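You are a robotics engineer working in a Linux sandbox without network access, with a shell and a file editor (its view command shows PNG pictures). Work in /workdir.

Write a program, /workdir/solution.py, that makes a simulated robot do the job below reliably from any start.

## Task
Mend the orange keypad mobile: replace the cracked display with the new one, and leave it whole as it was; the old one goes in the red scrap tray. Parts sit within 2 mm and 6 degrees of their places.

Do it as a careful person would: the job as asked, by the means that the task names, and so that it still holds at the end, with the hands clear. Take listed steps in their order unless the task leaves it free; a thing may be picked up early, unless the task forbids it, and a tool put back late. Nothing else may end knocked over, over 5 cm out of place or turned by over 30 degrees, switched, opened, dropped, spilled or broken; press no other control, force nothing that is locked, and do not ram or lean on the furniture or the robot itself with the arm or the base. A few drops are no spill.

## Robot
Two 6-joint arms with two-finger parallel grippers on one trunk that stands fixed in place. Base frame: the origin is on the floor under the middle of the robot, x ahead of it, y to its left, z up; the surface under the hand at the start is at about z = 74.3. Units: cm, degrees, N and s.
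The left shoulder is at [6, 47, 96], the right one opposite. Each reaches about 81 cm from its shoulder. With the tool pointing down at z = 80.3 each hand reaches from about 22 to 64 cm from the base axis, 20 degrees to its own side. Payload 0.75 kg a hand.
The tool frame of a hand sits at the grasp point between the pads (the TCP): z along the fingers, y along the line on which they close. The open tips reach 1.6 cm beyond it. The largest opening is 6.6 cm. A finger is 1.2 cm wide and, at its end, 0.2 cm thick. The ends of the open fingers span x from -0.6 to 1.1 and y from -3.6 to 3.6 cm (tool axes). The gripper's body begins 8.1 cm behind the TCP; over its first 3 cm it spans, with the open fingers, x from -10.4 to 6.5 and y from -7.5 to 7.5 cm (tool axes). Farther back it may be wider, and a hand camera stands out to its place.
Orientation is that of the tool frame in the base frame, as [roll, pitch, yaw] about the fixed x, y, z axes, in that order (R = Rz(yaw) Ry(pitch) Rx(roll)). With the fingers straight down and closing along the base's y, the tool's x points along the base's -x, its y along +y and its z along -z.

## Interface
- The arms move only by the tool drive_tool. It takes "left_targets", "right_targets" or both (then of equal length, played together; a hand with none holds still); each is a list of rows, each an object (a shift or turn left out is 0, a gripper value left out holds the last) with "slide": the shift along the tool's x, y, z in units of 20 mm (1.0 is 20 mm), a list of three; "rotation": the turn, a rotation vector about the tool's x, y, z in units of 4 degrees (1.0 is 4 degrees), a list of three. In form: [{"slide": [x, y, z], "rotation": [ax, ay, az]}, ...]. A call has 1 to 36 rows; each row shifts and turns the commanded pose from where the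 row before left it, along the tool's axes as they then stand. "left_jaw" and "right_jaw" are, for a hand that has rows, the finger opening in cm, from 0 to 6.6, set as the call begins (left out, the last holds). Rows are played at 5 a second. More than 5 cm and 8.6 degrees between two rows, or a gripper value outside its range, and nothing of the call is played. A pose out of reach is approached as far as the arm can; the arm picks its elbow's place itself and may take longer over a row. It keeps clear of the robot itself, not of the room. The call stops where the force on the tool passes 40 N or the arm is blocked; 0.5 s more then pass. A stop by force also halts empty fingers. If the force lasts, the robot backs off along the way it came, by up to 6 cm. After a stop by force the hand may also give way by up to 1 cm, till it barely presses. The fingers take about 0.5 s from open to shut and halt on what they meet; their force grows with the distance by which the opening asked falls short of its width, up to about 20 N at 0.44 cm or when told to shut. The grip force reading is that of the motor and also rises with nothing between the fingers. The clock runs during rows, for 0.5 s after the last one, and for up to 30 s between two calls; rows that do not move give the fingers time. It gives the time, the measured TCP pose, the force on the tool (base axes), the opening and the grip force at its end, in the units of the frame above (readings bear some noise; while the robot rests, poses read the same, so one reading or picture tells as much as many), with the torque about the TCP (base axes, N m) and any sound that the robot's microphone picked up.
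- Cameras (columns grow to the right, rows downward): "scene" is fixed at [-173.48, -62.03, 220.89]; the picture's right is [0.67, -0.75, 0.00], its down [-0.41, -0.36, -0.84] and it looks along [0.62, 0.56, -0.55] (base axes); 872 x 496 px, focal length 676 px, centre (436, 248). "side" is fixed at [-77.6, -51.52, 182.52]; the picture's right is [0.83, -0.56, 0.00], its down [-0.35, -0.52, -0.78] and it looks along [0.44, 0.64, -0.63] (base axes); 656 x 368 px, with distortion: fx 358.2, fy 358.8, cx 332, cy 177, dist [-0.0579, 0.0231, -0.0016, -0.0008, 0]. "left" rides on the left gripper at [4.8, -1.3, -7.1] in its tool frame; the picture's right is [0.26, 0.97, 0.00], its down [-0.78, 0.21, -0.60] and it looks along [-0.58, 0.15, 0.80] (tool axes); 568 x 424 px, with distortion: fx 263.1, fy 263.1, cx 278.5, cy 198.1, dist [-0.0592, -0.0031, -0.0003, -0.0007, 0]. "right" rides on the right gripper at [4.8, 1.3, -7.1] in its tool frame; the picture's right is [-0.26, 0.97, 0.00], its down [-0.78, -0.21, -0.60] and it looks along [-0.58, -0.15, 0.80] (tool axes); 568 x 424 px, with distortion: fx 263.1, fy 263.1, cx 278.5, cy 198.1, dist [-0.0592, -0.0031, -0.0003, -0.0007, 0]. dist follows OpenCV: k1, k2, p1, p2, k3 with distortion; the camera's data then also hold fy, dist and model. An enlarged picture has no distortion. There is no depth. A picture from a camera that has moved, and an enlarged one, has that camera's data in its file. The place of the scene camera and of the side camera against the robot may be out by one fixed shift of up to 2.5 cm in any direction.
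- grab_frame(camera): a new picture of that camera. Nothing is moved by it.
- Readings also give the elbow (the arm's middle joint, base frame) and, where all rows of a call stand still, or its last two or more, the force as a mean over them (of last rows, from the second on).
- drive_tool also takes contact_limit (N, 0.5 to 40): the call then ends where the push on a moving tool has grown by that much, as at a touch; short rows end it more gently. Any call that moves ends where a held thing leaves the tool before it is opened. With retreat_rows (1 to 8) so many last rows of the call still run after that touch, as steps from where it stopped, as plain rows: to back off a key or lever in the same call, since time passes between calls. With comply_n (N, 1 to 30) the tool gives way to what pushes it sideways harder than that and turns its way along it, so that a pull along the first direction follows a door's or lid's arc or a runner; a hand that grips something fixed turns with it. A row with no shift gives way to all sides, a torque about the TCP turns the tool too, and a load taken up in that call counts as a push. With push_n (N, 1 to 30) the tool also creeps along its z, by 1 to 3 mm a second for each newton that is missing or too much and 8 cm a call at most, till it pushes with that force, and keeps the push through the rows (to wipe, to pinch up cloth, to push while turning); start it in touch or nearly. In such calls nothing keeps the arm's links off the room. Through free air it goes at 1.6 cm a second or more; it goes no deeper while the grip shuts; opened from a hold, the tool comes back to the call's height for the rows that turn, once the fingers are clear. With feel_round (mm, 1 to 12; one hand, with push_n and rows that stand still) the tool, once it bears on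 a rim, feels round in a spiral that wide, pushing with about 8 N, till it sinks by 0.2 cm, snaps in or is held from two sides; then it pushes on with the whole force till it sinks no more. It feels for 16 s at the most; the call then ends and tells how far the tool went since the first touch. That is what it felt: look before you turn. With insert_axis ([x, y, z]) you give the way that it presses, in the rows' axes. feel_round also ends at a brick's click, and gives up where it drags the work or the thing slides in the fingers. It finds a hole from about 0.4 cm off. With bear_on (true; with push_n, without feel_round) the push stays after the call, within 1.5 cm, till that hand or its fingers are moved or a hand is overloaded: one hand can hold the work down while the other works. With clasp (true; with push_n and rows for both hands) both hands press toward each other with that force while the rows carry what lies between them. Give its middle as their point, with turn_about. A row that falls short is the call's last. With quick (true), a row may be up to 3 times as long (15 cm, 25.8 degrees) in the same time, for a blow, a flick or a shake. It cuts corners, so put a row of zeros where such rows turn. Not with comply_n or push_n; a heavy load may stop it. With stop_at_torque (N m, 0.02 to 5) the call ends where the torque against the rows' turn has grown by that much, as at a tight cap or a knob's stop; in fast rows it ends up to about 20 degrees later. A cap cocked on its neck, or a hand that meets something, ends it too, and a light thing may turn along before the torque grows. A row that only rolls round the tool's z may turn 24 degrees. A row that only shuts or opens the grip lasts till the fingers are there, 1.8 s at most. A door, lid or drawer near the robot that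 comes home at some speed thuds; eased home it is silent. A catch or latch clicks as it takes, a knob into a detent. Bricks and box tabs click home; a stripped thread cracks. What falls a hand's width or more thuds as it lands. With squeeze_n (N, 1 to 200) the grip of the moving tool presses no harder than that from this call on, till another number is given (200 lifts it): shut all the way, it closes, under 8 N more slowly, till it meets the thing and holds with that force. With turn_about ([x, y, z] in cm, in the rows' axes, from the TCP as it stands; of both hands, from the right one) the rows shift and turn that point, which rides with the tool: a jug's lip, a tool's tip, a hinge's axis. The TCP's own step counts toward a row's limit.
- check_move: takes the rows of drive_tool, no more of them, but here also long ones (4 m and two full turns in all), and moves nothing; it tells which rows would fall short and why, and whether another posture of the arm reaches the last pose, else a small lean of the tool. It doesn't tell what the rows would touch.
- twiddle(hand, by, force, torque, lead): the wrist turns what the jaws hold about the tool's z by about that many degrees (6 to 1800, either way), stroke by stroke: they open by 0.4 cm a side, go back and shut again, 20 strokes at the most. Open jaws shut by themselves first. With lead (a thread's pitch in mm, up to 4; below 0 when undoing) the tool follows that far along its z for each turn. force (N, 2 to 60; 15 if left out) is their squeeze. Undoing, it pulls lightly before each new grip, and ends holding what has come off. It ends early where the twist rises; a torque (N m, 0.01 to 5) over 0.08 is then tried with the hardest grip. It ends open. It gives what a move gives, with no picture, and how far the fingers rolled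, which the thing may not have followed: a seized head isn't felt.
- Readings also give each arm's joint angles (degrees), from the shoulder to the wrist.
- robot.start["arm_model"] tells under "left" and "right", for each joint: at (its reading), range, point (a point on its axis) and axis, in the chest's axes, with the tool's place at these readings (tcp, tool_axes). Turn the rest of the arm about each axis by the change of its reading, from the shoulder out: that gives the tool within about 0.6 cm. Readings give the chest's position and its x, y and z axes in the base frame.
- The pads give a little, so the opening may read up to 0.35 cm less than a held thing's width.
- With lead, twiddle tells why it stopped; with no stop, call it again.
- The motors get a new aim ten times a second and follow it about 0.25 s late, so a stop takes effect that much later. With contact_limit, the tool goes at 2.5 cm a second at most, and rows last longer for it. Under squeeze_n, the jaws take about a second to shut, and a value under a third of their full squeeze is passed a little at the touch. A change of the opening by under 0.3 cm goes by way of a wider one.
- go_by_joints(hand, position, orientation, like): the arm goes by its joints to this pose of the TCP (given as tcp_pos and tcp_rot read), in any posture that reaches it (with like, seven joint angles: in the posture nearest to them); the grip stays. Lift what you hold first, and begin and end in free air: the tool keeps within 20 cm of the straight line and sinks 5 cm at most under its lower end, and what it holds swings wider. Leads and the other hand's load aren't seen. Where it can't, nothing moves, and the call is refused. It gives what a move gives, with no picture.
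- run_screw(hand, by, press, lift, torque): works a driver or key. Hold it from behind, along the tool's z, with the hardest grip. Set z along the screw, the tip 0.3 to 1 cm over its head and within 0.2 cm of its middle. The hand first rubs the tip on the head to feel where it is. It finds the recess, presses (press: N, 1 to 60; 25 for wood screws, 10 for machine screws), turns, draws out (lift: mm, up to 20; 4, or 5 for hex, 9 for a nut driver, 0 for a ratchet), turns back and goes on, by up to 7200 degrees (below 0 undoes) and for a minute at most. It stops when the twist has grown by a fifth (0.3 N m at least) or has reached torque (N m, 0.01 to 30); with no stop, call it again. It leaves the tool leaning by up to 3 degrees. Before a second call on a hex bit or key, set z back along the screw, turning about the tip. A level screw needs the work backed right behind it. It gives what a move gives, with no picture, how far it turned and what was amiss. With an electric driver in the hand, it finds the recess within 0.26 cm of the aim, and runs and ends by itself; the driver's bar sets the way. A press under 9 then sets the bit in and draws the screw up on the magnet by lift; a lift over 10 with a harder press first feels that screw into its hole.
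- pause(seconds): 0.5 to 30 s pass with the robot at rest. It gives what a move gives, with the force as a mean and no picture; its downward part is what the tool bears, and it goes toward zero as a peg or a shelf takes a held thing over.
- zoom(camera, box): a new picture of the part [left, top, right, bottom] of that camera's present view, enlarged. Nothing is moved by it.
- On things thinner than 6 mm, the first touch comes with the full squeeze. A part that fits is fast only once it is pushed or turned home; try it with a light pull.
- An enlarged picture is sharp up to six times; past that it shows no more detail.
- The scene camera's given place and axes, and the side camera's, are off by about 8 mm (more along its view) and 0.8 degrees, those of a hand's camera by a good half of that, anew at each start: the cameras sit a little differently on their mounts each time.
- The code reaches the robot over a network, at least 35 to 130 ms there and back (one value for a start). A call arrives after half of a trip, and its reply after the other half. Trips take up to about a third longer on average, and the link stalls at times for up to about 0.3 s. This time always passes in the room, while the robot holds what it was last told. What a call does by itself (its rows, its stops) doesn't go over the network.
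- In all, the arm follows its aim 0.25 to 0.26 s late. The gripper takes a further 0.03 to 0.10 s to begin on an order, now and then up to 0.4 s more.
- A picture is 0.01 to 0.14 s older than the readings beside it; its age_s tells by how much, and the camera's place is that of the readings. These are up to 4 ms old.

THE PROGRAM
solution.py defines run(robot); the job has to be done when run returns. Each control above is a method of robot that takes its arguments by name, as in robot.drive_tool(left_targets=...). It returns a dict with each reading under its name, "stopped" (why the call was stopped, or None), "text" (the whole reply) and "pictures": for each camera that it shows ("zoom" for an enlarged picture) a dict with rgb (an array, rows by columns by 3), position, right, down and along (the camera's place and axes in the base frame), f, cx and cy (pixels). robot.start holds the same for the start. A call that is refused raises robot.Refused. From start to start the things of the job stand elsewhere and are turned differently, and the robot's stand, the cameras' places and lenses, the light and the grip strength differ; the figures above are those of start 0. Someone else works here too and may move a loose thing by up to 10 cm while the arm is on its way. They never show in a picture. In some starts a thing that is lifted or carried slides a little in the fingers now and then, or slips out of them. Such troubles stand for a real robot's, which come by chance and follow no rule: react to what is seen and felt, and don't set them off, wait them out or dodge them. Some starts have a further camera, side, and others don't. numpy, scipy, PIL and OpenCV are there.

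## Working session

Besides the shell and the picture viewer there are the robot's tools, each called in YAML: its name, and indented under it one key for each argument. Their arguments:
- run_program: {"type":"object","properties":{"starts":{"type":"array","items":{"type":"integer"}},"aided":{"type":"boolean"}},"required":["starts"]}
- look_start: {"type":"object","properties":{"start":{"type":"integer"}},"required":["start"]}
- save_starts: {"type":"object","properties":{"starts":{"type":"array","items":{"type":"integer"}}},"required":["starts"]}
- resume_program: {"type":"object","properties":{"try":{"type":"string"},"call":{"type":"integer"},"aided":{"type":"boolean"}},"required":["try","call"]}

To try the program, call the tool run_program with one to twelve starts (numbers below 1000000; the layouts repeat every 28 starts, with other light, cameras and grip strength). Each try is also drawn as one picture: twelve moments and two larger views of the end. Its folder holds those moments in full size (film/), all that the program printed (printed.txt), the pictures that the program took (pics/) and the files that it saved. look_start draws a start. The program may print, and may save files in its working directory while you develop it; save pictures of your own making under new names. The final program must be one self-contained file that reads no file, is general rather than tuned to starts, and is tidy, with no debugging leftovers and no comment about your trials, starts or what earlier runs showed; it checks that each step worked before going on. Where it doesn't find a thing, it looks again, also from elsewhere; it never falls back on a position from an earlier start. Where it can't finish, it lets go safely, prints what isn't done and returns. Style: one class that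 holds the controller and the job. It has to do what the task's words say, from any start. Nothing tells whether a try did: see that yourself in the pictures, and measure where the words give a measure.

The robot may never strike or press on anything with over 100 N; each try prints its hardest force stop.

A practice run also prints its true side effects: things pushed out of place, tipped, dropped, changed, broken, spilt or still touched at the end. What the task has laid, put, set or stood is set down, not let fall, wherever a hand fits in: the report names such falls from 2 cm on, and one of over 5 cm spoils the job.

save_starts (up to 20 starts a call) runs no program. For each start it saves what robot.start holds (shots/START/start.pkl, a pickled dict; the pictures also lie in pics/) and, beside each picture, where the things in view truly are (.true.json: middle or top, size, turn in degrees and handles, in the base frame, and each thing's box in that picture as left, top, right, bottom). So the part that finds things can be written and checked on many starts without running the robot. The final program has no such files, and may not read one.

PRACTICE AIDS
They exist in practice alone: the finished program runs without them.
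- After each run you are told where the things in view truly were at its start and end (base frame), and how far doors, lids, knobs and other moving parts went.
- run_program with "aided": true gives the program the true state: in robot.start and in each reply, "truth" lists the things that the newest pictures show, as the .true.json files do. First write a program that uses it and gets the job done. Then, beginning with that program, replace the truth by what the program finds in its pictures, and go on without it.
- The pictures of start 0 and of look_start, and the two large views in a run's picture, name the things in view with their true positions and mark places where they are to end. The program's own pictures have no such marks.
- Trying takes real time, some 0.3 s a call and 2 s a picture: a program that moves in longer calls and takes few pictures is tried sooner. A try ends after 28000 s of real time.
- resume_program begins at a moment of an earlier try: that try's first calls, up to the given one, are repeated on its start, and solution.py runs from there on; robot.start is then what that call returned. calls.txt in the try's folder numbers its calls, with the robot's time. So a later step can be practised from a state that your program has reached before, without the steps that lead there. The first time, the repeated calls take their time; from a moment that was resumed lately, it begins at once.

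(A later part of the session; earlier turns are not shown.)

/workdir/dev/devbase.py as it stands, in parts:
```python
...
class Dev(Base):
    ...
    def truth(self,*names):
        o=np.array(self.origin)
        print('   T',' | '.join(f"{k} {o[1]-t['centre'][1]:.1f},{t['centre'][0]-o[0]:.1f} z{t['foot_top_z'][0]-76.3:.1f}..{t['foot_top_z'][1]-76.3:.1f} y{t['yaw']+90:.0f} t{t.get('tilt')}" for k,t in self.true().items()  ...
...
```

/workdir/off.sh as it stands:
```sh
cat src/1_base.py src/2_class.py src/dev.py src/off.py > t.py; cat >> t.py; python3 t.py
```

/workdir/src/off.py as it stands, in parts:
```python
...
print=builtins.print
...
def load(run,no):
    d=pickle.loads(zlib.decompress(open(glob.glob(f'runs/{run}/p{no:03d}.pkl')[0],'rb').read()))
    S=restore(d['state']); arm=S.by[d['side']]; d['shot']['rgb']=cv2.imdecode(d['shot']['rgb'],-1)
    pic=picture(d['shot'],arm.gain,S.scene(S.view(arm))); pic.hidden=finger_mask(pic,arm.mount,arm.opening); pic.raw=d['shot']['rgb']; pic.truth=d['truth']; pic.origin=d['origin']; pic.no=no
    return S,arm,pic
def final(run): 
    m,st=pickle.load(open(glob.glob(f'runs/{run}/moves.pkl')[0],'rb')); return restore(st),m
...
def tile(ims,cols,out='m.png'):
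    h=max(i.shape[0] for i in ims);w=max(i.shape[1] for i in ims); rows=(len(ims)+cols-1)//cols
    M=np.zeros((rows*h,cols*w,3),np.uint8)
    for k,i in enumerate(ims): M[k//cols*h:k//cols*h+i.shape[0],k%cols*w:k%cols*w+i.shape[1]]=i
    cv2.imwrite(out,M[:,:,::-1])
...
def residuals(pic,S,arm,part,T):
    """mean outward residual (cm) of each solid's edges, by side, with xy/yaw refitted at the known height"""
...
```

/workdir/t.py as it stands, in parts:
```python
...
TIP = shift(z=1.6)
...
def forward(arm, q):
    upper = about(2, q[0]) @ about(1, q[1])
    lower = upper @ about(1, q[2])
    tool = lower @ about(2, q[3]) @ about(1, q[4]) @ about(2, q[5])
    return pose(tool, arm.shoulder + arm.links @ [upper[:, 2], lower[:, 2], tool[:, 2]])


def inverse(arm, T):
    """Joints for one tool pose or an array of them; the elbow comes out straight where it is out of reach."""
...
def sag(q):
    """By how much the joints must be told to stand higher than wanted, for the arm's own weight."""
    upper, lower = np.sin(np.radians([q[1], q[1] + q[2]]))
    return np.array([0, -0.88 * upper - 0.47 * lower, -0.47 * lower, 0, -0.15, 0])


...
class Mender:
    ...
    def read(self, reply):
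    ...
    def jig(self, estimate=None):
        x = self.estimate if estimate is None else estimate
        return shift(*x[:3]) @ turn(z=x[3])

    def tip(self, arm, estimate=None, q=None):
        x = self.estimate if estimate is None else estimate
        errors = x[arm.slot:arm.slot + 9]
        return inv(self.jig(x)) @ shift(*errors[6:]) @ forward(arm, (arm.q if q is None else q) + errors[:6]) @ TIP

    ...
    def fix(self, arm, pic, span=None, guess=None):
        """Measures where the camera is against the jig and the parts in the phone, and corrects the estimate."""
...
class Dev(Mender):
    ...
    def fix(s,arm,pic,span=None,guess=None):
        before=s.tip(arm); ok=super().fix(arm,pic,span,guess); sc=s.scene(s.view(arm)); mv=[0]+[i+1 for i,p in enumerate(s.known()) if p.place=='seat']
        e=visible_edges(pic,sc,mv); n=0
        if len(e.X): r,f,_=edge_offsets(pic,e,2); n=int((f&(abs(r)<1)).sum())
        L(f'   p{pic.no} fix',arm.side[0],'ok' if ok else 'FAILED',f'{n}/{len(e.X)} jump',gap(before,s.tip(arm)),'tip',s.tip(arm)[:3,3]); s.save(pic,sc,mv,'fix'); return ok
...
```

```bash
cd /workdir && sh off.sh <<'E'
import re
for run,side in (('032_start7','right'),('032_start1','right'),('031_start3','left')):
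    log=open(f'runs/{run}/log.txt').read(); _,moves=final(run); moves=[m for m in moves if m[0]==side]
    rows=[]
    for m in re.finditer(r'p(\d+) fix (\w) ok (\d+)/(\d+)',log):
        no=int(m[1])
        if int(m[3])<90 or no<8 or m[2]!=side[0]: continue
        try: S,arm,pic=load(run,no); S2,_,_=load(run,no+1)
        except Exception: continue
        a2=S2.by[arm.side]
        T=S2.jig()@S2.tip(a2,q=arm.q); R=forward(arm,arm.q)@TIP
        d=T[:3,3]-R[:3,3]; r=R[:2,3]-arm.shoulder[:2]; tang=np.array([-r[1],r[0]])/norm(r)
        i=int(np.argmin([norm(x[5]-arm.q) for x in moves]))
        rows.append('%d q%.1f e%.2f [%s]%s'%(no,arm.q[0],np.degrees(d[:2]@tang/norm(r)),' '.join('%.1f'%(x[5][0]-x[3][0]) for x in moves[max(i-2,0):i+1]),'' if norm(moves[i][5]-arm.q)<.01 else '*'))
    print(run); print('; '.join(rows))
for no in (71,72):
    S,arm,pic=load('032_start7',no); print(arm.q,arm.hold-arm.q,inverse(arm,arm.aim)-arm.q,arm.leads,sag(arm.q))
for no in range(21,115,1):
    try: d=pickle.loads(zlib.decompress(open(f'runs/032_start7/p{no:03d}.pkl','rb').read()))
    except Exception: continue
    t=d['truth'].get('cover')
    if t: print(no,t['centre'][:2],end=' ')
E
```

```text
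032_start7
8 q43.8 e-0.15 [-33.3 17.1 0.1]; 9 q32.9 e-0.37 [17.1 0.1 -10.9]; 13 q57.1 e-0.26 [-10.9 11.5 12.7]; 14 q58.2 e-0.16 [11.5 12.7 1.1]; 31 q45.1 e-0.28 [1.1 -31.8 19.0]; 33 q38.6 e-0.35 [-0.0 0.0 -6.6]; 46 q46.4 e-0.27 [-0.0 -12.6 21.0]; 47 q46.4 e-0.27 [0.0 -0.0 0.0]; 55 q45.2 e-0.19 [0.1 -0.0 10.5]; 56 q44.9 e-0.19 [-0.0 10.5 -0.2]*; 57 q44.8 e-0.19 [10.5 -0.2 -0.0]; 61 q52.9 e-0.97 [-0.3 -0.0 -11.1]; 65 q47.8 e-0.35 [-11.1 -5.0 -0.2]*; 66 q47.6 e-0.28 [-5.0 -0.2 -0.2]*; 67 q48.2 e-0.29 [-0.2 -0.2 0.7]*; 68 q48.6 e-0.31 [-0.2 0.7 0.5]*; 69 q48.5 e-0.30 [0.7 0.5 -0.0]; 70 q48.3 e-0.32 [0.5 -0.0 -0.2]; 79 q53.3 e-1.07 [-0.1 -0.0 -11.0]; 81 q48.8 e-0.89 [-0.0 -11.0 -4.5]; 83 q47.7 e-0.41 [-11.0 -4.5 -1.1]*; 84 q47.6 e-0.28 [-4.5 -1.1 -0.0]*; 85 q48.2 e-0.31 [-1.1 -0.0 0.7]*; 86 q48.2 e-0.30 [-0.0 0.7 -0.0]; 95 q38.0 e-0.30 [-0.0 -22.3 12.2]; 98 q45.1 e-0.23 [-0.0 0.0 7.1]; 99 q45.4 e-0.30 [0.0 7.1 0.1]*; 100 q45.4 e-0.26 [7.1 0.1 -0.0]; 101 q49.6 e-0.20 [0.1 -0.0 4.2]; 104 q46.3 e-0.26 [-0.5 -0.0 -2.8]; 105 q46.4 e-0.27 [-0.0 -2.8 0.0]*; 106 q46.6 e-0.25 [-2.8 0.0 0.0]
032_start1
8 q60.3 e1.03 [-23.7 33.9 0.0]; 9 q39.8 e0.36 [33.9 0.0 -20.4]; 12 q52.5 e0.41 [0.0 -20.4 12.6]; 13 q63.2 e0.50 [-20.4 12.6 10.7]; 14 q58.5 e0.55 [12.6 10.7 -4.6]; 46 q46.6 e0.80 [-4.6 -32.3 20.5]; 54 q49.8 e0.98 [0.5 -0.0 9.5]; 60 q46.6 e0.84 [-1.0 -0.0 6.2]; 61 q45.9 e0.84 [-0.0 6.2 -0.7]*; 62 q45.9 e0.82 [6.2 -0.7 -0.0]; 66 q49.9 e0.76 [-0.2 0.1 -12.7]; 67 q46.4 e0.76 [0.1 -12.7 -3.5]; 68 q46.3 e0.79 [-12.7 -3.5 -0.1]*; 69 q46.3 e0.75 [-3.5 -0.1 -0.0]; 70 q46.8 e0.79 [-0.1 -0.0 0.5]; 72 q46.6 e0.78 [-0.2 -0.0 0.0]; 81 q50.5 e0.82 [-0.3 -0.0 -10.2]; 82 q47.1 e0.81 [-0.0 -10.2 -3.4]; 85 q45.8 e0.70 [0.0 -3.5 3.0]; 87 q45.6 e0.70 [0.0 -0.0 0.0]; 89 q45.6 e0.72 [0.0 -0.0 0.1]; 98 q49.3 e0.75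 [-0.0 -0.0 -11.4]; 99 q46.0 e0.75 [-0.0 -11.4 -3.3]; 100 q45.9 e0.74 [-10.2 -3.4 -0.8]*; 101 q45.9 e0.73 [-3.3 -0.0 0.0]
031_start3
13 q-25.9 e-0.10 [-1.7 2.0 0.9]; 14 q-16.6 e-0.32 [2.0 0.9 9.3]; 15 q-34.9 e-0.42 [0.9 9.3 -18.3]; 17 q-31.2 e-0.44 [-0.0 0.0 3.7]; 20 q-42.1 e-0.17 [-0.0 -0.0 -10.8]; 25 q-36.1 e-0.40 [-0.0 -0.0 -4.6]; 26 q-38.1 e-0.39 [0.4 -0.1 -2.4]; 28 q-44.6 e-0.43 [0.1 0.1 -6.7]; 31 q-39.5 e-0.40 [-0.0 -0.0 5.1]; 36 q-34.9 e-0.36 [-0.0 -0.0 6.6]; 38 q-36.8 e-0.25 [0.1 -0.0 -1.8]; 41 q-36.1 e-0.39 [-0.0 0.0 0.7]; 46 q-37.7 e-0.39 [0.2 -0.0 10.9]; 51 q-55.8 e-0.23 [0.0 -0.0 5.1]; 54 q-47.2 e-0.09 [-0.3 -0.0 9.0]; 55 q-47.5 e-0.15 [-0.0 9.0 -0.3]*; 56 q-47.4 e-0.09 [9.0 -0.3 -0.0]; 62 q-39.9 e-0.33 [-0.0 -0.0 8.9]; 63 q-36.2 e-0.37 [-0.0 8.9 3.7]; 64 q-36.5 e-0.37 [8.9 3.7 -0.2]*; 65 q-36.5 e-0.36 [3.7 -0.2 0.0]; 66 q-47.9 e-0.08 [-0.2 0.0 -11.4]; 69 q-48.5 e-0.12 [-0.9 0.1 0.1]; 71 q-45.0 e-0.07 [0.1 3.8 -0.1]*; 72 q-45.0 e-0.06 [3.8 -0.1 -0.0]; 73 q-40.9 e-0.35 [-0.1 -0.0 4.1]; 76 q-37.6 e-0.22 [0.1 0.0 3.2]; 77 q-37.6 e-0.26 [0.0 3.2 0.1]*; 78 q-37.6 e-0.24 [3.2 0.1 -0.0]; 79 q-44.5 e-0.39 [0.1 -0.0 -6.9]; 82 q-37.9 e-0.32 [0.6 0.1 6.0]; 83 q-37.9 e-0.33 [6.0 0.0 0.0]*; 84 q-37.9 e-0.35 [-0.0 10.9 -0.2]*; 85 q-38.0 e-0.33 [0.0 0.0 -0.0]; 86 q-21.1 e-0.37 [0.0 -0.0 16.8]; 89 q-31.9 e-0.30 [0.4 0.0 -11.2]; 90 q-31.2 e-0.30 [0.0 -11.2 0.7]*; 91 q-31.2 e-0.33 [-11.2 0.7 0.0]; 92 q-31.3 e-0.42 [0.7 0.0 -0.0]; 95 q-31.9 e-0.41 [0.0 0.0 -0.7]
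[ 48.26  72.25  24.84  11.34  72.54 136.95] [ 0.01 -1.38 -0.46 -0.01  0.19  0.2 ] [-0.22 -2.53 -0.11  0.22  0.2  -0.1 ] [[-0.19 -0.95 -0.52 -0.22  0.09 -0.05]
 [ 0.2   0.8   0.53  0.2   0.59  0.46]] [ 0.   -1.3  -0.47  0.   -0.15  0.  ]
[ 48.29  74.62  22.46  11.1   72.19 137.05] [-0.   -1.4  -0.98  0.08  0.33  0.12] [-0.   -2.3  -0.98  0.08  0.33  0.12] [[-0.19 -0.95 -0.52 -0.22  0.17 -0.13]
 [ 0.2   0.78  0.51  0.29  0.49  0.39]] [ 0.   -1.31 -0.47  0.   -0.15  0.  ]
21 [36.3, 5.5] 22 [36.3, 5.5] 23 [36.3, 5.5] 24 [36.3, 5.5] 25 [36.3, 5.5] 26 [36.3, 5.5] 27 [36.3, 5.5] 28 [36.3, 5.5] 29 [36.3, 5.5] 30 [36.3, 5.5] 31 [36.3, 5.5] 32 [36.3, 5.5] 33 [36.3, 5.5] 34 [36.3, 5.5] 35 [36.3, 5.5] 36 [36.3, 5.5] 37 [36.3, 5.5] 38 [36.3, 5.5] 39 [36.3, 5.5] 40 [36.3, 5.5] 41 [36.3, 5.5] 42 [36.3, 5.5] 43 [36.3, 5.5] 44 [36.3, 5.5] 45 [36.3, 5.5] 46 [36.3, 5.5] 47 [36.3, 5.5] 48 [36.3, 5.5] 49 [36.3, 5.5] 50 [36.3, 5.5] 51 [36.3, 5.5] 52 [36.3, 5.5] 53 [36.3, 5.5] 54 [36.3, 5.5] 55 [36.3, 5.5] 56 [36.3, 5.5] 57 [36.3, 5.5] 58 [36.3, 5.5] 59 [36.3, 5.5] 60 [36.3, 5.5] 61 [40.8, 4.4] 62 [40.7, 4.4] 63 [40.7, 4.4] 64 [40.7, 4.4] 65 [40.7, 4.4] 66 [40.7, 4.4] 67 [40.7, 4.4] 68 [40.7, 4.4] 69 [40.7, 4.4] 70 [40.7, 4.4] 71 [40.7, 4.4] 72 [40.7, 4.4] 73 [37.5, 4.4] 74 [37.5, 4.4] 75 [37.5, 4.4] 76 [37.5, 4.4] 77 [37.5, 4.4] 78 [37.5, 4.4] 79 [40.8, 4.2] 80 [40.7, 4.2] 81 [40.7, 4.2] 82 [40.7, 4.2] 83 [40.7, 4.2] 84 [40.7, 4.2] 85 [40.7, 4.2] 86 [40.7, 4.2] 87 [40.7, 4.2] 88 [40.7, 4.2] 89 [40.7, 4.2] 90 [40.7, 4.2] 91 [40.7, 4.2] 92 [40.6, 4.2] 93 [37.5, 4.2] 94 [37.5, 4.2] 95 [37.5, 4.2] 96 [37.5, 4.2] 97 [37.5, 4.2] 98 [37.5, 4.2] 99 [37.5, 4.2] 100 [37.5, 4.2] 101 [37.5, 4.2] 102 [37.5, 4.2] 103 [37.5, 4.2] 104 [37.5, 4.2] 105 [37.5, 4.2] 106 [37.5, 4.2] 107 [37.5, 4.2] 108 [37.5, 4.2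] 109 [37.5, 4.2] 110 [37.5, 4.2] 111 [37.5, 4.2] 112 [37.5, 4.2] 113 [37.5, 4.2] 114 [37.5, 4.2] 
```

```bash
cd /workdir && sh off.sh <<'E'
ims=[]
for no in (60,61,63,70,73,79):
    S,arm,pic=load('032_start7',no); print(no,pic.truth.get('cover'))
    im=np.clip(pic.rgb,0,255).astype('u1'); cv2.putText(im,str(no),(3,14),0,.5,(255,255,0)); ims.append(im)
tile(ims,3)
E
```

```text
60 {'name': 'orange back cover', 'centre': [36.3, 5.5, 74.7], 'size': [13.2, 5.4, 0.9], 'yaw': -90.0, 'tilt': 0, 'foot_top_z': [74.3, 75.2]}
61 {'name': 'orange back cover', 'centre': [40.8, 4.4, 77.0], 'size': [13.2, 5.4, 0.9], 'yaw': -90.0, 'tilt': 91, 'foot_top_z': [74.3, 79.7]}
63 {'name': 'orange back cover', 'centre': [40.7, 4.4, 77.0], 'size': [13.2, 5.4, 0.9], 'yaw': -90.0, 'tilt': 90, 'foot_top_z': [74.3, 79.7]}
70 {'name': 'orange back cover', 'centre': [40.7, 4.4, 77.0], 'size': [13.2, 5.4, 0.9], 'yaw': -90.0, 'tilt': 90, 'foot_top_z': [74.3, 79.7]}
73 {'name': 'orange back cover', 'centre': [37.5, 4.4, 74.7], 'size': [13.2, 5.4, 0.9], 'yaw': -90.0, 'tilt': 0, 'foot_top_z': [74.3, 75.2]}
79 {'name': 'orange back cover', 'centre': [40.8, 4.2, 77.0], 'size': [13.2, 5.4, 0.9], 'yaw': -90.0, 'tilt': 91, 'foot_top_z': [74.3, 79.7]}
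```

View /workdir/m.png

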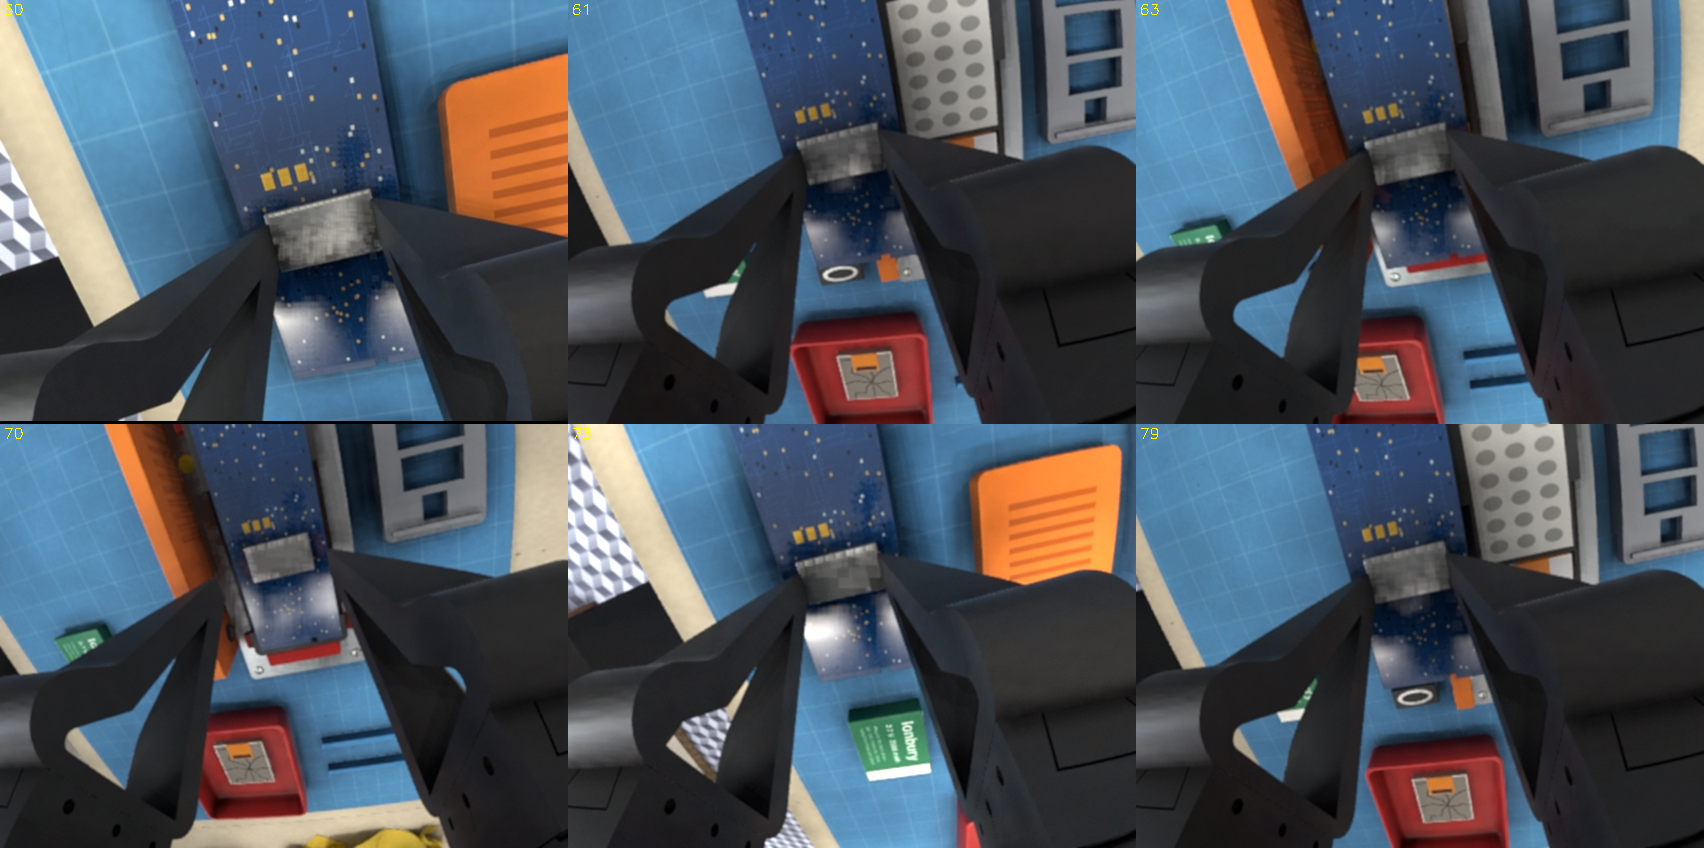

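```bash
cd /workdir && sed 's/  */ /g' runs/032_start1/log.txt | awk '/== pick board from mat/{f=1} /== pick frame from mat/{f=0} f' | cut -c1-150 | grep -v -e '->' | grep -v 'fix.*ok' | sed 's/ d \[.*\] TRUE/ TRUE/' | head -64; sh off.sh <<'E'
ims=[]
for run,no in (('032_start7',69),('032_start7',86),('032_start1',70),('032_start7',41)):
    S,arm,pic=load(run,no); S2,_,_=load(run,no+1); S.estimate=S2.estimate if run!='x' and no!=41 and False else S.estimate
    S.fix(arm,pic); b=S.parts['board']; res,im=residuals(pic,S,arm,b,b.seat); print(res); ims.append(cv2.resize(im,None,fx=1.4,fy=1.4))
tile(ims,2)
E
```

```text
== pick board from mat t=361.6 call 242 cpu 63 right at [1.2 0. 0.32] dir 180 lean 20 cost 0.4
 p63 fix r FAILED 0/0 jump [0. 0. 0. 0. 0. 0.] tip [ -2.75 -16.51 1.31]
 p64 see board ok sh0.70 n128 col0.74 [ -3.86 -16.33 -1.9 0.01 -0.48 -0.32] TRUE -3.9,-16.4 z-2.0..-1.6 y-1 t0
 p64 see board ok sh0.75 n139 col0.71 [ -3.86 -16.33 -1.77 1.35 -2.45 -0.05] TRUE -3.9,-16.4 z-2.0..-1.6 y-1 t0
 settle 3 [-0.12 0.1 0.09 0.36 0.29 -0.47]
 shut w 3.0 tip [ -2.77 -16.28 -1.53]
 p65 see board ok sh0.48 n60 col0.74 [ -4.16 -16.16 -0.98 0.47 1.63 -1.08] TRUE -4.1,-16.2 z-1.2..-0.6 y-1 t1
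 p65 see board ok sh0.64 n82 col0.73 [ -4.15 -16.1 -0.96 0.29 1.16 -0.15] TRUE -4.1,-16.2 z-1.2..-0.6 y-1 t1
 held w 3.0 grasp off [ 0.04 0.08 0.03 -0.39 0.87 0.54] clicks 0
 insert 375.2
 carry to [ 0. -4.5 0.9 0. 0. 0. ]
 carry to [0. 0. 0.9 0. 0. 0. ]
 p67 see board ok sh0.96 n122 col0.72 [ 0.21 -0.1 1.91 0.31 -0.35 -0.71] TRUE 0.2,-0.1 z1.7..2.4 y-1 t1
 settle 9 [ 0.03 0.06 -0.14 0.54 -0.01 0.13]
 p68 see board ok sh0.88 n111 col0.71 [ 0.08 -0.03 1.11 0.25 -1.92 0.21] TRUE 0.0,0.0 z0.9..1.4 y0 t1
 let go [ 0.08 -0.03 1.11 0.25 -1.92 0.21] F [0.1, -0.1, 5.9]
 p69 see board ok sh0.82 n142 col0.70 [ 0.08 -0.04 1.13 -0.33 -2.85 0.1 ] TRUE 0.0,0.0 z0.9..1.3 y0 t0
== pick board from loose t=399.1 call 274 cpu 69 right at [1.2 0. 0.32] dir 180 lean 20 cost 0.7
 p71 see board ok sh0.77 n139 col0.73 [ 0.08 -0.02 1.18 -0.04 -2.36 0.03] TRUE 0.0,0.0 z0.9..1.3 y0 t0
 p71 see board ok sh0.83 n150 col0.73 [ 0.07 -0.02 1.17 -1.04 -3.17 -0.05] TRUE 0.0,0.0 z0.9..1.3 y0 t0
 settle 5 [ 0.1 -0.1 0.05 -0.14 -0.09 0. ]
 shut w 0.0 tip [ 1.4 -0.17 1.59]
PRINT Trying again: the fingers missed the main board.
== pick board from loose t=415.1 call 287 cpu 70 right at [1.2 0. 0.32] dir 180 lean 20 cost 0.5
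 p73 see board ok sh0.78 n146 col0.75 [ 0.08 -0.04 1.13 -0.24 -2.39 0.06] TRUE 0.0,0.0 z0.9..1.3 y0 t0
 p73 see board ok sh0.83 n151 col0.76 [ 0.08 -0.04 1.1 -1.01 -3.54 0.12] TRUE 0.0,0.0 z0.9..1.3 y0 t0
 settle 7 [ 0.03 -0.12 -0.02 0. -0.15 0.01]
 shut w 2.95 tip [ 1.33 -0.03 1.49]
 p74 see board ok sh0.91 n116 col0.75 [ 0.03 0.04 1.61 0.33 -4.58 0.16] TRUE 0.0,0.0 z0.9..2.5 y0 t5
 held w 2.95 grasp off [-0.05 0.01 -0.26 0.15 -2.51 0.02] clicks 0
 insert 429.1
 carry to [0. 4.5 0.9 0. 0. 0. ]
PRINT Trying again: a move is out of the right arm's reach.
 carry to [ -0.75 -16.25 -2. 0. 0. 0. ]
 p75 fix r FAILED 0/0 jump [0. 0. 0. 0. 0. 0.] tip [ 0.48 -16.49 0.09]
 p76 see board ok sh0.74 n97 col0.65 [ -0.69 -16.44 -0.67 0.04 -9.08 -0.56] TRUE -0.8,-16.4 z-2.0..0.8 y0 t11
 settle 3 [ 0.01 -0.04 0.1 0.39 -0.35 -0.16]
 let go [ -0.74 -16.29 -1.96 0.39 -0.35 -0.16] F [-2.1, -1.9, 4.4]
 p77 see board ok sh0.82 n166 col0.73 [ -0.76 -16.3 -2.01 0.29 0.64 0.56] TRUE -0.7,-16.2 z-2.0..-1.6 y0 t0
== pick board from mat t=445.8 call 313 cpu 73 right at [1.2 0. 0.32] dir 180 lean 20 cost 0.4
 p78 fix r FAILED 0/0 jump [0. 0. 0. 0. 0. 0.] tip [ 0.44 -16.58 1.34]
 p79 see board ok sh0.73 n131 col0.71 [ -0.64 -16.22 -1.92 -0.04 -0.18 0.43] TRUE -0.7,-16.2 z-2.0..-1.6 y0 t0
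 p79 see board ok sh0.73 n131 col0.70 [ -0.64 -16.22 -1.91 -0.23 -0.53 0.49] TRUE -0.7,-16.2 z-2.0..-1.6 y0 t0
 settle 8 [ 0.02 -0.06 -0.01 0.01 -0.32 -0.12]
 shut w 2.99 tip [ 0.53 -16.32 -1.59]
 p80 see board ok sh0.53 n66 col0.73 [ -0.93 -16.18 -1.05 0.08 4.93 0.12] TRUE -1.0,-16.2 z-1.2..-0.6 y0 t1
 p80 see board ok sh0.52 n65 col0.73 [ -0.93 -16.18 -1.05 0.14 5.43 0.06] TRUE -1.0,-16.2 z-1.2..-0.6 y0 t1
 held w 2.99 grasp off [-0.03 0.1 0.06 -0.09 4.84 -0.33] clicks 0
 insert 461.2
 carry to [ 0. -4.5 0.9 0. 0. 0. ]
 carry to [0. 0. 0.9 0. 0. 0. ]
 p82 see board ok sh0.90 n111 col0.72 [ 0.14 -0.08 1.95 0.13 -3.59 0.53] TRUE 0.1,-0.1 z1.4..2.8 y1 t4
 ! 475.6 stopped in row 1 (right hand): the held thing left the tool; the commanded pose is now the measured one ['stopped in row 1 (right hand): the 
PRINT Trying again: the main board slipped out of the fingers.
 p83 fix r FAILED 381/985 jump [0. 0. 0. 0. 0. 0.] tip [0.53 1.65 9.42]
 p84 see board ok sh0.52 n116 col0.76 [-0.1 -0.03 1.08 0.11 0.54 -0.55] TRUE -0.2,0.1 z0.9..1.7 y0 t2
 p84 see board ok sh0.86 n192 col0.78 [-0.1 0.08 1.02 0.08 1.48 0.46] TRUE -0.2,0.1 z0.9..1.7 y0 t2
 p84 see board BAD sh0.45 n100 col0.60 [ -0.16 -0.04 1.03 -0.31 -0.34 179.69] TRUE -0.2,0.1 z0.9..1.7 y0 t2
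 p84 see board ok sh0.60 n134 col0.61 [ -0.15 0.08 1.03 -0.4 -0.47 -179.25] TRUE -0.2,0.1 z0.9..1.7 y0 t2
== pick board from loose t=479.9 call 345 cpu 82 right at [1.2 0. 0.32] dir 180 lean 20 cost 0.4
 p86 see board ok sh0.80 n178 col0.74 [-0.15 0.1 1.19 -0.12 1.53 0.08] TRUE -0.2,0.1 z0.9..1.7 y0 t2
 settle 5 [-0.45 0.26 1.73 0.94 1.19 0.4 ]
 settle 5 [-0.55 0.35 1.71 1.04 1.39 0.16]
 settle 6 [-0.34 0.2 1.63 0.66 1.1 0.21]
{'0+x': 0.016, '0+y': 0.024, '0-y': 0.012, '1+x': 0.005, '1-x': 0.014, '1+y': 0.014, '1-y': 0.064}
{'0+x': 0.016, '0+y': 0.022, '0-y': 0.094, '1+x': 0.013, '1-x': 0.014, '1+y': 0.015, '1-y': 0.061}
{'0+x': 0.282, '0+y': 0.077, '0-y': 0.012, '1+x': 0.02, '1-x': 0.015, '1+y': 0.125, '1-y': -0.05}
{'0+x': 0.031, '0-x': 0.057, '0+y': 0.021, '0-y': 0.005, '1+x': 0.001, '1-x': 0.003, '1+y': 0.013, '1-y': 0.03}
```

View /workdir/m.png

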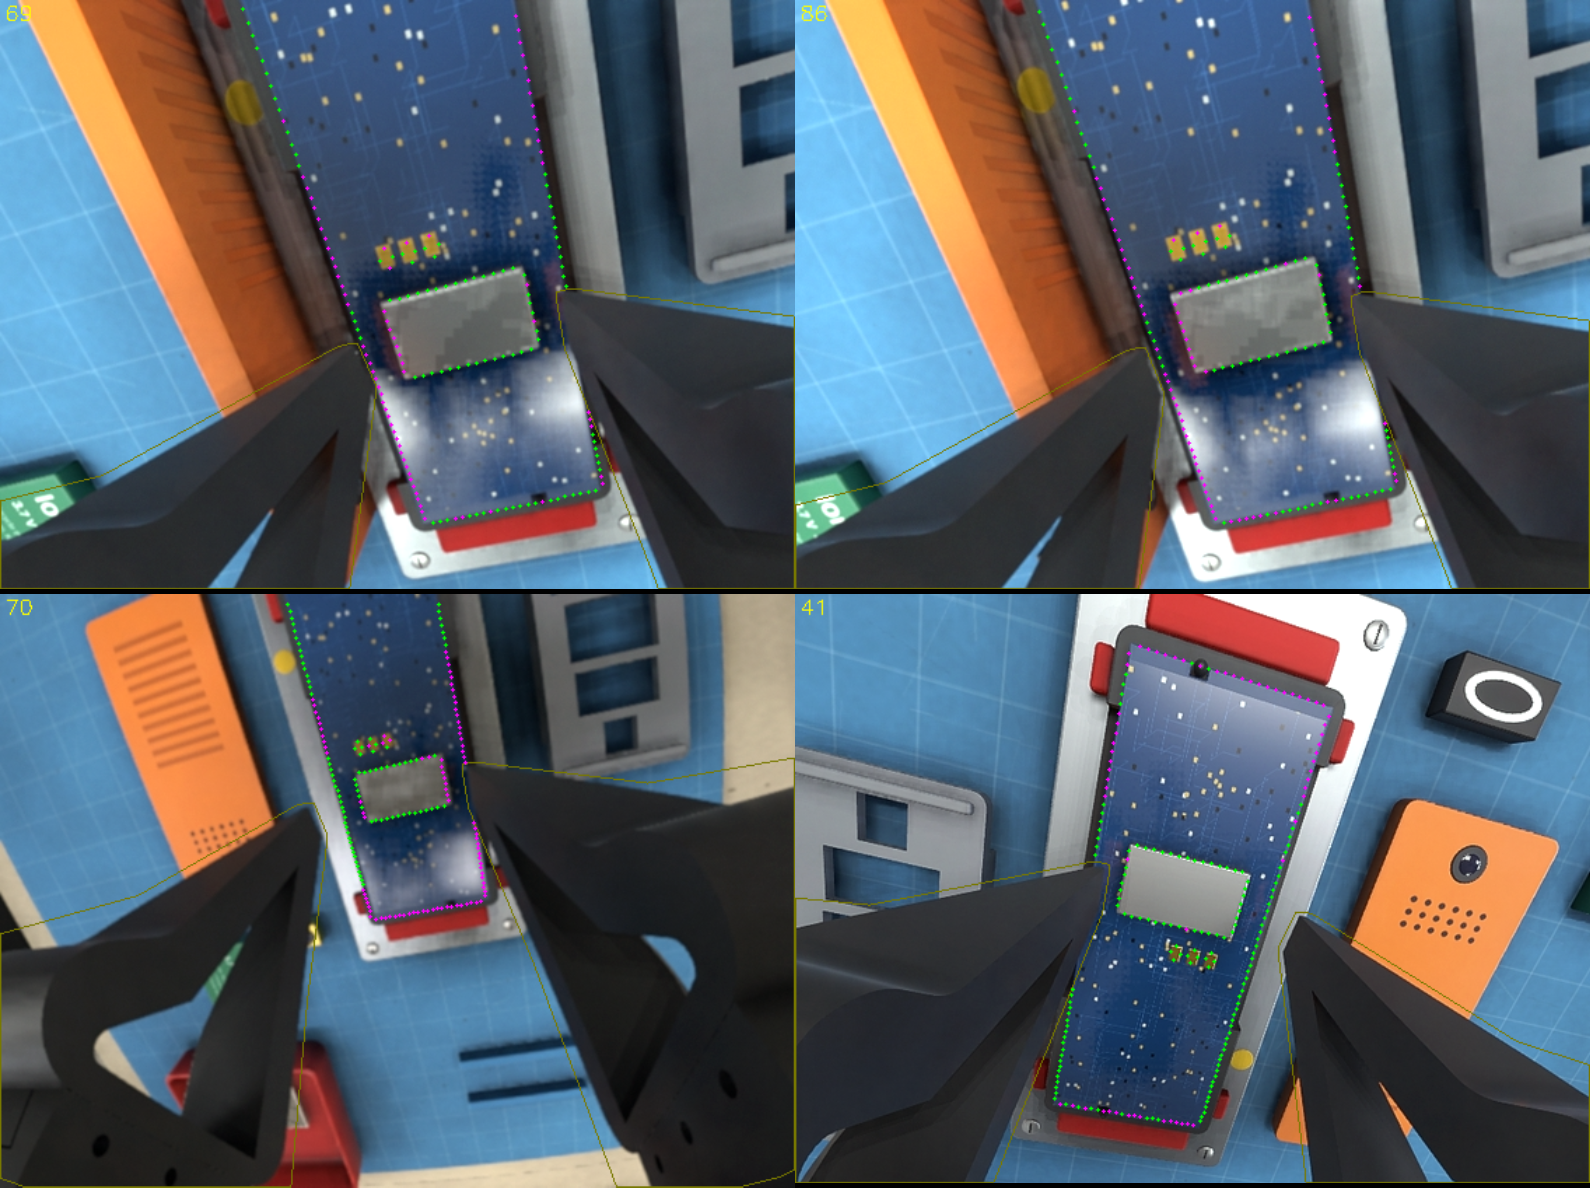

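```bash
cd /workdir && for s in 4 7; do sed 's/  */ /g' runs/032_start$s/log.txt | awk '/== pick old/{f=1} /carry to/{f=0} f' | cut -c1-150 | sed 's/ d \[.*\] TRUE/ TRUE/'; done; echo; sed 's/  */ /g' runs/032_start11/log.txt | awk '/== pick old/{f=1} f' | cut -c1-150 | grep -v -e '->' | sed 's/ d \[.*\] TRUE/ TRUE/' | head -75
```

```text
== pick old from seat t=242.2 call 173 cpu 43 right at [0. 0. 0.13] dir 180 lean 10 cost 1.1
 p48 fix r ok 383/494 jump [-0. -0.08 -0.17 -0.03 0.17 0.04] tip [ 3.33 -0.03 1.81]
 p48 see old ok sh0.90 n190 col0.51 [ 3.19 -0. 0.36 -0.16 0.12 -0.09] TRUE 3.2,0.0 z0.3..0.8 y0 t0
 settle 2 [ 0.03 -0.02 -0.15 -0.22 -0.16 -0.13]
 shut w 5.28 tip [ 3.28 -0.01 0.13]
PRINT Trying again: the fingers missed the cracked display.
== pick old from seat t=260.9 call 183 cpu 44 right at [0. 0. 0.13] dir 180 lean 10 cost 0.4
 p49 fix r ok 410/514 jump [-0.03 0.01 0.11 0.11 0.05 -0.08] tip [3.07 0.16 2.42]
 p49 see old ok sh0.88 n182 col0.54 [ 3.18 -0. 0.36 -0.11 0.2 -0.09] TRUE 3.2,0.0 z0.3..0.8 y0 t0
 settle 7 [-0.03 0.01 0. 0.2 0.48 -0.15]
 shut w 4.11 tip [3.09 0.04 0.58]
 p50 see old ok sh0.95 n177 col0.26 [3.03 0.13 1.29 0.41 0.58 0.1 ] TRUE 3.1,0.1 z1.2..1.8 y0 t1
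 held w 4.11 grasp off [ 0.02 -0.01 0.05 -0.29 -0.28 0.16] clicks 0
== pick old from seat t=232.2 call 171 cpu 43 right at [0. 0. 0.17] dir 180 lean 15 cost 0.7
 p46 fix r ok 399/491 jump [-0.02 -0.08 -0.08 -0.4 -0.01 -0.15] tip [ 3.11 -0.04 2.28]
 p46 see old ok sh0.90 n186 col0.65 [ 3.18 0. 0.37 -0.29 0.23 -0.08] TRUE 3.2,0.0 z0.3..0.8 y0 t0
 settle 7 [ 0.09 -0.02 -0.01 -0.28 -0.17 0.17]
 shut w 5.26 tip [ 3.31 -0.01 0.41]
PRINT Trying again: the fingers missed the cracked display.
== pick old from seat t=254.9 call 186 cpu 44 right at [0. 0. 0.17] dir 180 lean 15 cost 0.0
 p47 fix r ok 401/491 jump [ 0.02 -0.02 -0.05 -0.06 -0.01 -0.07] tip [ 3.23 -0.02 2.13]
 p47 see old ok sh0.90 n186 col0.61 [ 3.18 0. 0.37 -0.28 0.26 -0.11] TRUE 3.2,0.0 z0.3..0.8 y0 t0
 settle 4 [-0.12 0.1 0.08 0.14 0.22 0.06]
 shut w 4.1 tip [3. 0.06 0.72]
 p48 see old ok sh0.99 n168 col0.42 [2.97 0.22 1.29 0.32 0.46 0.06] TRUE 2.9,0.2 z1.4..2.1 y0 t1
 held w 4.1 grasp off [ 0.17 -0. -0.04 -0.31 -0.25 -0.13] clicks 0

== pick old from seat t=220.7 call 165 cpu 43 right at [0. 0. 0.13] dir 180 lean 10 cost 0.4
 p46 fix r ok 393/488 jump [ 0.03 -0.02 -0.08 -0.12 -0.15 -0.11] tip [ 3.63 -0.07 1.79]
 p46 see old ok sh0.92 n195 col0.49 [ 3.19 0.01 0.35 0.19 0.12 -0.02] TRUE 3.2,0.0 z0.3..0.8 y0 t0
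 settle 3 [-0.11 0.01 0. -0.02 0.3 0.04]
 shut w 4.09 tip [3.09 0.04 0.57]
 p47 see old ok sh0.91 n163 col0.53 [2.94 0.28 1.37 0.41 0.4 0.14] TRUE 2.9,0.3 z1.5..2.1 y0 t1
 held w 4.09 grasp off [ 0.06 -0. 0.1 -0.27 -0.27 -0.06] clicks 0
 carry to [ 20.03 -12.9 -1.59 -0.4 -0.27 -3.11]
 ! 234.9 stopped in row 9 (right hand): the held thing left the tool; the commanded pose is now the measured one ['stopped in row 9 (right hand): the 
PRINT Trying again: the cracked display slipped out of the fingers.
 p48 fix r ok 498/591 jump [-0.07 -0.03 -0.02 0.01 0. 0. ] tip [ 3.5 -0.2 8.95]
 p49 see old ok sh0.92 n200 col0.45 [ 5.89 -2. 0.95 -0.23 0.07 -0.21] TRUE 5.9,-2.0 z0.9..1.4 y0 t0
 p49 see old ok sh0.65 n128 col0.21 [ 5.88 -2. 0.95 -0.08 0.33 179.82] TRUE 5.9,-2.0 z0.9..1.4 y0 t0
 p49 see old ok sh0.67 n132 col0.21 [ 5.89 -2. 0.95 -0.07 0.8 179.76] TRUE 5.9,-2.0 z0.9..1.4 y0 t0
== pick old from loose t=239.7 call 182 cpu 50 right at [0. 0. 0.17] dir 0 lean 15 cost 0.0
 p50 fix r ok 718/765 jump [ 0.66 -0.05 0.04 -0.43 -0.51 -0.21] tip [ 5.96 -1.94 4.93]
 p51 see old ok sh0.97 n181 col0.50 [ 5.9 -2.06 1.02 -0.06 0.05 -0.15] TRUE 5.9,-2.0 z0.9..1.4 y0 t0
 settle 7 [ 0.68 -0.63 -0.07 -2.02 -3.85 -0.48]
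 settle 5 [-0.1 0. 0. -0.5 -1.81 -0.06]
 shut w 4.11 tip [ 5.74 -2. 1.17]
 p52 see old ok sh0.88 n122 col0.41 [ 5.06 -1.45 2.79 2.05 1.82 -0.27] TRUE 5.0,-1.3 z2.8..3.7 y0 t3
 held w 4.11 grasp off [0.11 0.01 0.03 1.28 2.04 0.11] clicks 0
 carry to [ 20.03 -12.9 -1.59 -0.4 -0.27 -3.11]
 p53 fix r ok 63/65 jump [ 0.06 -0.1 -0.04 -0.07 -0. -0.15] tip [ 18.4 -12.09 2.09]
 p53 see tray ok sh0.98 n57 col0.32 [ 19.99 -13.09 -2.01 0.02 -0.03 -3.23] TRUE 20.0,-13.0 z-2.0..0.4 y-3 t0
 p54 see old ok sh0.94 n165 col0.77 [ 19.22 -12.69 2.42 1.46 1.46 -3.26] TRUE 19.3,-12.6 z2.3..3.0 y-3 t2
 settle 8 [-0.55 0.23 0.1 0.21 -0.85 -0.11]
 let go [ 19.44 -12.86 -1.56 0.26 -0.88 -3.34] F [-1.2, -0.7, 6.6]
 p55 see old ok sh0.96 n199 col0.58 [ 19.39 -12.69 -1.56 0.01 0.58 -3.44] TRUE 19.4,-12.6 z-1.6..-1.1 y-3 t0
== pick new from loose t=288.4 call 217 cpu 53 right at [0. 0. 0.13] dir 180 lean 10 cost 2.6
 p56 fix r FAILED 0/0 jump [0. 0. 0. 0. 0. 0.] tip [21.37 -3.45 1.79]
 p57 see new ok sh0.90 n163 col0.94 [22.28 -3.89 -1.96 -0.54 -0.06 -7.49] TRUE 21.7,-3.6 z-2.0..-1.5 y-7 t0
 settle 7 [-0.52 0.57 0.42 0.51 0.34 -0.85]
 settle 13 [-0.12 0.12 0.06 -0.48 -1.45 -0.83]
 shut w 4.1 tip [22.18 -3.8 -1.79]
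 p58 see new ok sh0.99 n165 col0.80 [21.87 -3.08 -0.92 0.7 0.71 -7.46] TRUE 21.3,-2.9 z-1.0..-0.3 y-7 t2
 held w 4.1 grasp off [ 0.11 -0.01 -0.08 0.35 1.29 0.65] clicks 0
 insert 319.0
 carry to [3.2 0. 0.3 0. 0. 0. ]
 p59 fix r ok 157/237 jump [ 0.36 0.18 -0.04 0.28 1.85 0.05] tip [2.69 0.36 2.97]
 p59 see new ok sh0.96 n127 col0.69 [2.8 0.35 2.77 1.32 3.04 0.41] TRUE 1.8,0.4 z2.7..3.5 y0 t2
 settle 5 [-0.42 0.25 -0.17 -0.14 -1.49 0.33]
 p60 fix r ok 138/192 jump [-0.01 0.01 0.05 0.06 -0.26 -0.2 ] tip [2.61 0.38 0.8 ]
 p60 see new ok sh1.00 n142 col0.72 [ 2.68 0.38 0.72 0.95 9.88 -0.23] TRUE 1.8,0.4 z0.3..1.8 y0 t9
 settle 10 [ 0.94 -0.92 0.85 -2.36 -3.88 0.26]
 p61 fix r ok 114/171 jump [ 0.05 0.08 0.07 0.26 -0.21 -0.05] tip [ 3.97 -0.72 2.93]
 p61 see new ok sh0.98 n156 col0.66 [ 4.06 -0.73 2.86 -1.8 -3.49 0.1 ] TRUE 3.1,-0.7 z2.7..3.7 y0 t5
 settle 5 [-1.79 1.61 4.63 5.22 5.6 0.02]
 p62 fix r ok 212/234 jump [ 0.03 0.02 -0.04 -0.04 -0.27 -0.25] tip [1.16 1.69 6.37]
 p62 see new ok sh0.94 n132 col0.62 [ 1.23 1.7 6.3 5.68 6.04 -0.19] TRUE 0.3,1.6 z5.9..7.3 y0 t8
 settle 6 [-1.48 1.21 4.1 4. 4.21 -0.23]
 p63 fix r ok 184/197 jump [-0.02 -0.01 0.01 -0.04 -0.1 -0.04] tip [1.8 1.12 4.62]
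 p63 see new ok sh0.92 n108 col0.68 [ 1.88 1.12 4.54 3.71 3.63 -0.18] TRUE 0.9,1.1 z4.3..5.4 y0 t5
 settle 8 [-0.66 0.58 2.9 1.71 1.52 0.03]
 p64 fix r ok 165/190 jump [-0.03 -0. -0.01 0.05 -0.07 0.17] tip [2.67 0.27 3.02]
 p64 see new ok sh0.91 n127 col0.73 [2.76 0.27 2.95 0.88 0.62 0.14] TRUE 1.8,0.2 z3.0..3.6 y0 t1
 settle 5 [-1.23 1.09 2.94 3.51 3.19 -0.22]
 p65 fix r ok 180/225 jump [ 0.07 -0.01 -0.08 0.12 1.21 0.07] tip [2.05 0.98 3.78]
 p65 see new ok sh0.99 n99 col0.67 [ 2.13 0.98 3.71 3.58 4.36 -0.15] TRUE 1.1,0.9 z3.6..4.6 y0 t5
PRINT Trying again: a move is out of the right arm's reach.
 carry to [15. -3.5 -2. 0. 0. 0. ]
 p66 fix r FAILED 0/0 jump [0. 0. 0. 0. 0. 0.] tip [14.01 -2.88 1.27]
 p67 see new ok sh0.96 n157 col0.77 [14.09 -2.88 1.19 1.99 2.46 -0.13] TRUE 13.1,-3.0 z1.2..1.9 y0 t2
 settle 5 [-1.37 1.25 2.39 3.23 3.2 -0.31]
 let go [13.63 -2.25 0.33 3.23 3.2 -0.31] F [0.7, 1.1, 1.1]
 p68 see new BAD sh0.12 n23 col0.28 [13.02 -2.12 0.32 3.48 2.93 6.36] TRUE 12.1,-2.3 z-2.0..-0.4 y8 t15
PRINT Backing off: the new display does not lie where it was set down.
 p69 fix r ok 204/207 jump [-0.78 -0.26 -0.2 -0.28 0.62 0.22] tip [9.97 0.19 9.66]
 p70 see new ok sh0.47 n72 col0.81 [12.32 -2.15 -1.89 0.03 0.03 5.96] TRUE 12.1,-2.3 z-2.0..-0.4 y8 t15
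 p70 see new ok sh0.99 n155 col0.92 [12.28 -2.03 -1.75 15.92 2.54 7.08] TRUE 12.1,-2.3 z-2.0..-0.4 y8 t15
 p70 see new BAD sh0.27 n42 col0.58 [ 12.31 -2.11 -2.18 0.01 0.41 -173.86] TRUE 12.1,-2.3 z-2.0..-0.4 y8 t15
 p70 see new ok sh0.49 n78 col0.64 [ 12.27 -2.03 -1.72 -3.27 24.58 -171. ] TRUE 12.1,-2.3 z-2.0..-0.4 y8 t15
== pick new from loose t=418.6 call 345 cpu 65 right at [0. 0. 0.13] dir 180 lean 10 cost 7.2
 p71 fix r ok 90/102 jump [-0.46 -0.07 0.11 0.46 -0.1 0.36] tip [11.18 -1.56 3.01]
 p72 see new BAD sh0.43 n69 col0.86 [12.08 -2.26 -1.82 -0.01 0.2 7.31] TRUE 12.1,-2.3 z-2.0..-0.4 y8 t15
```

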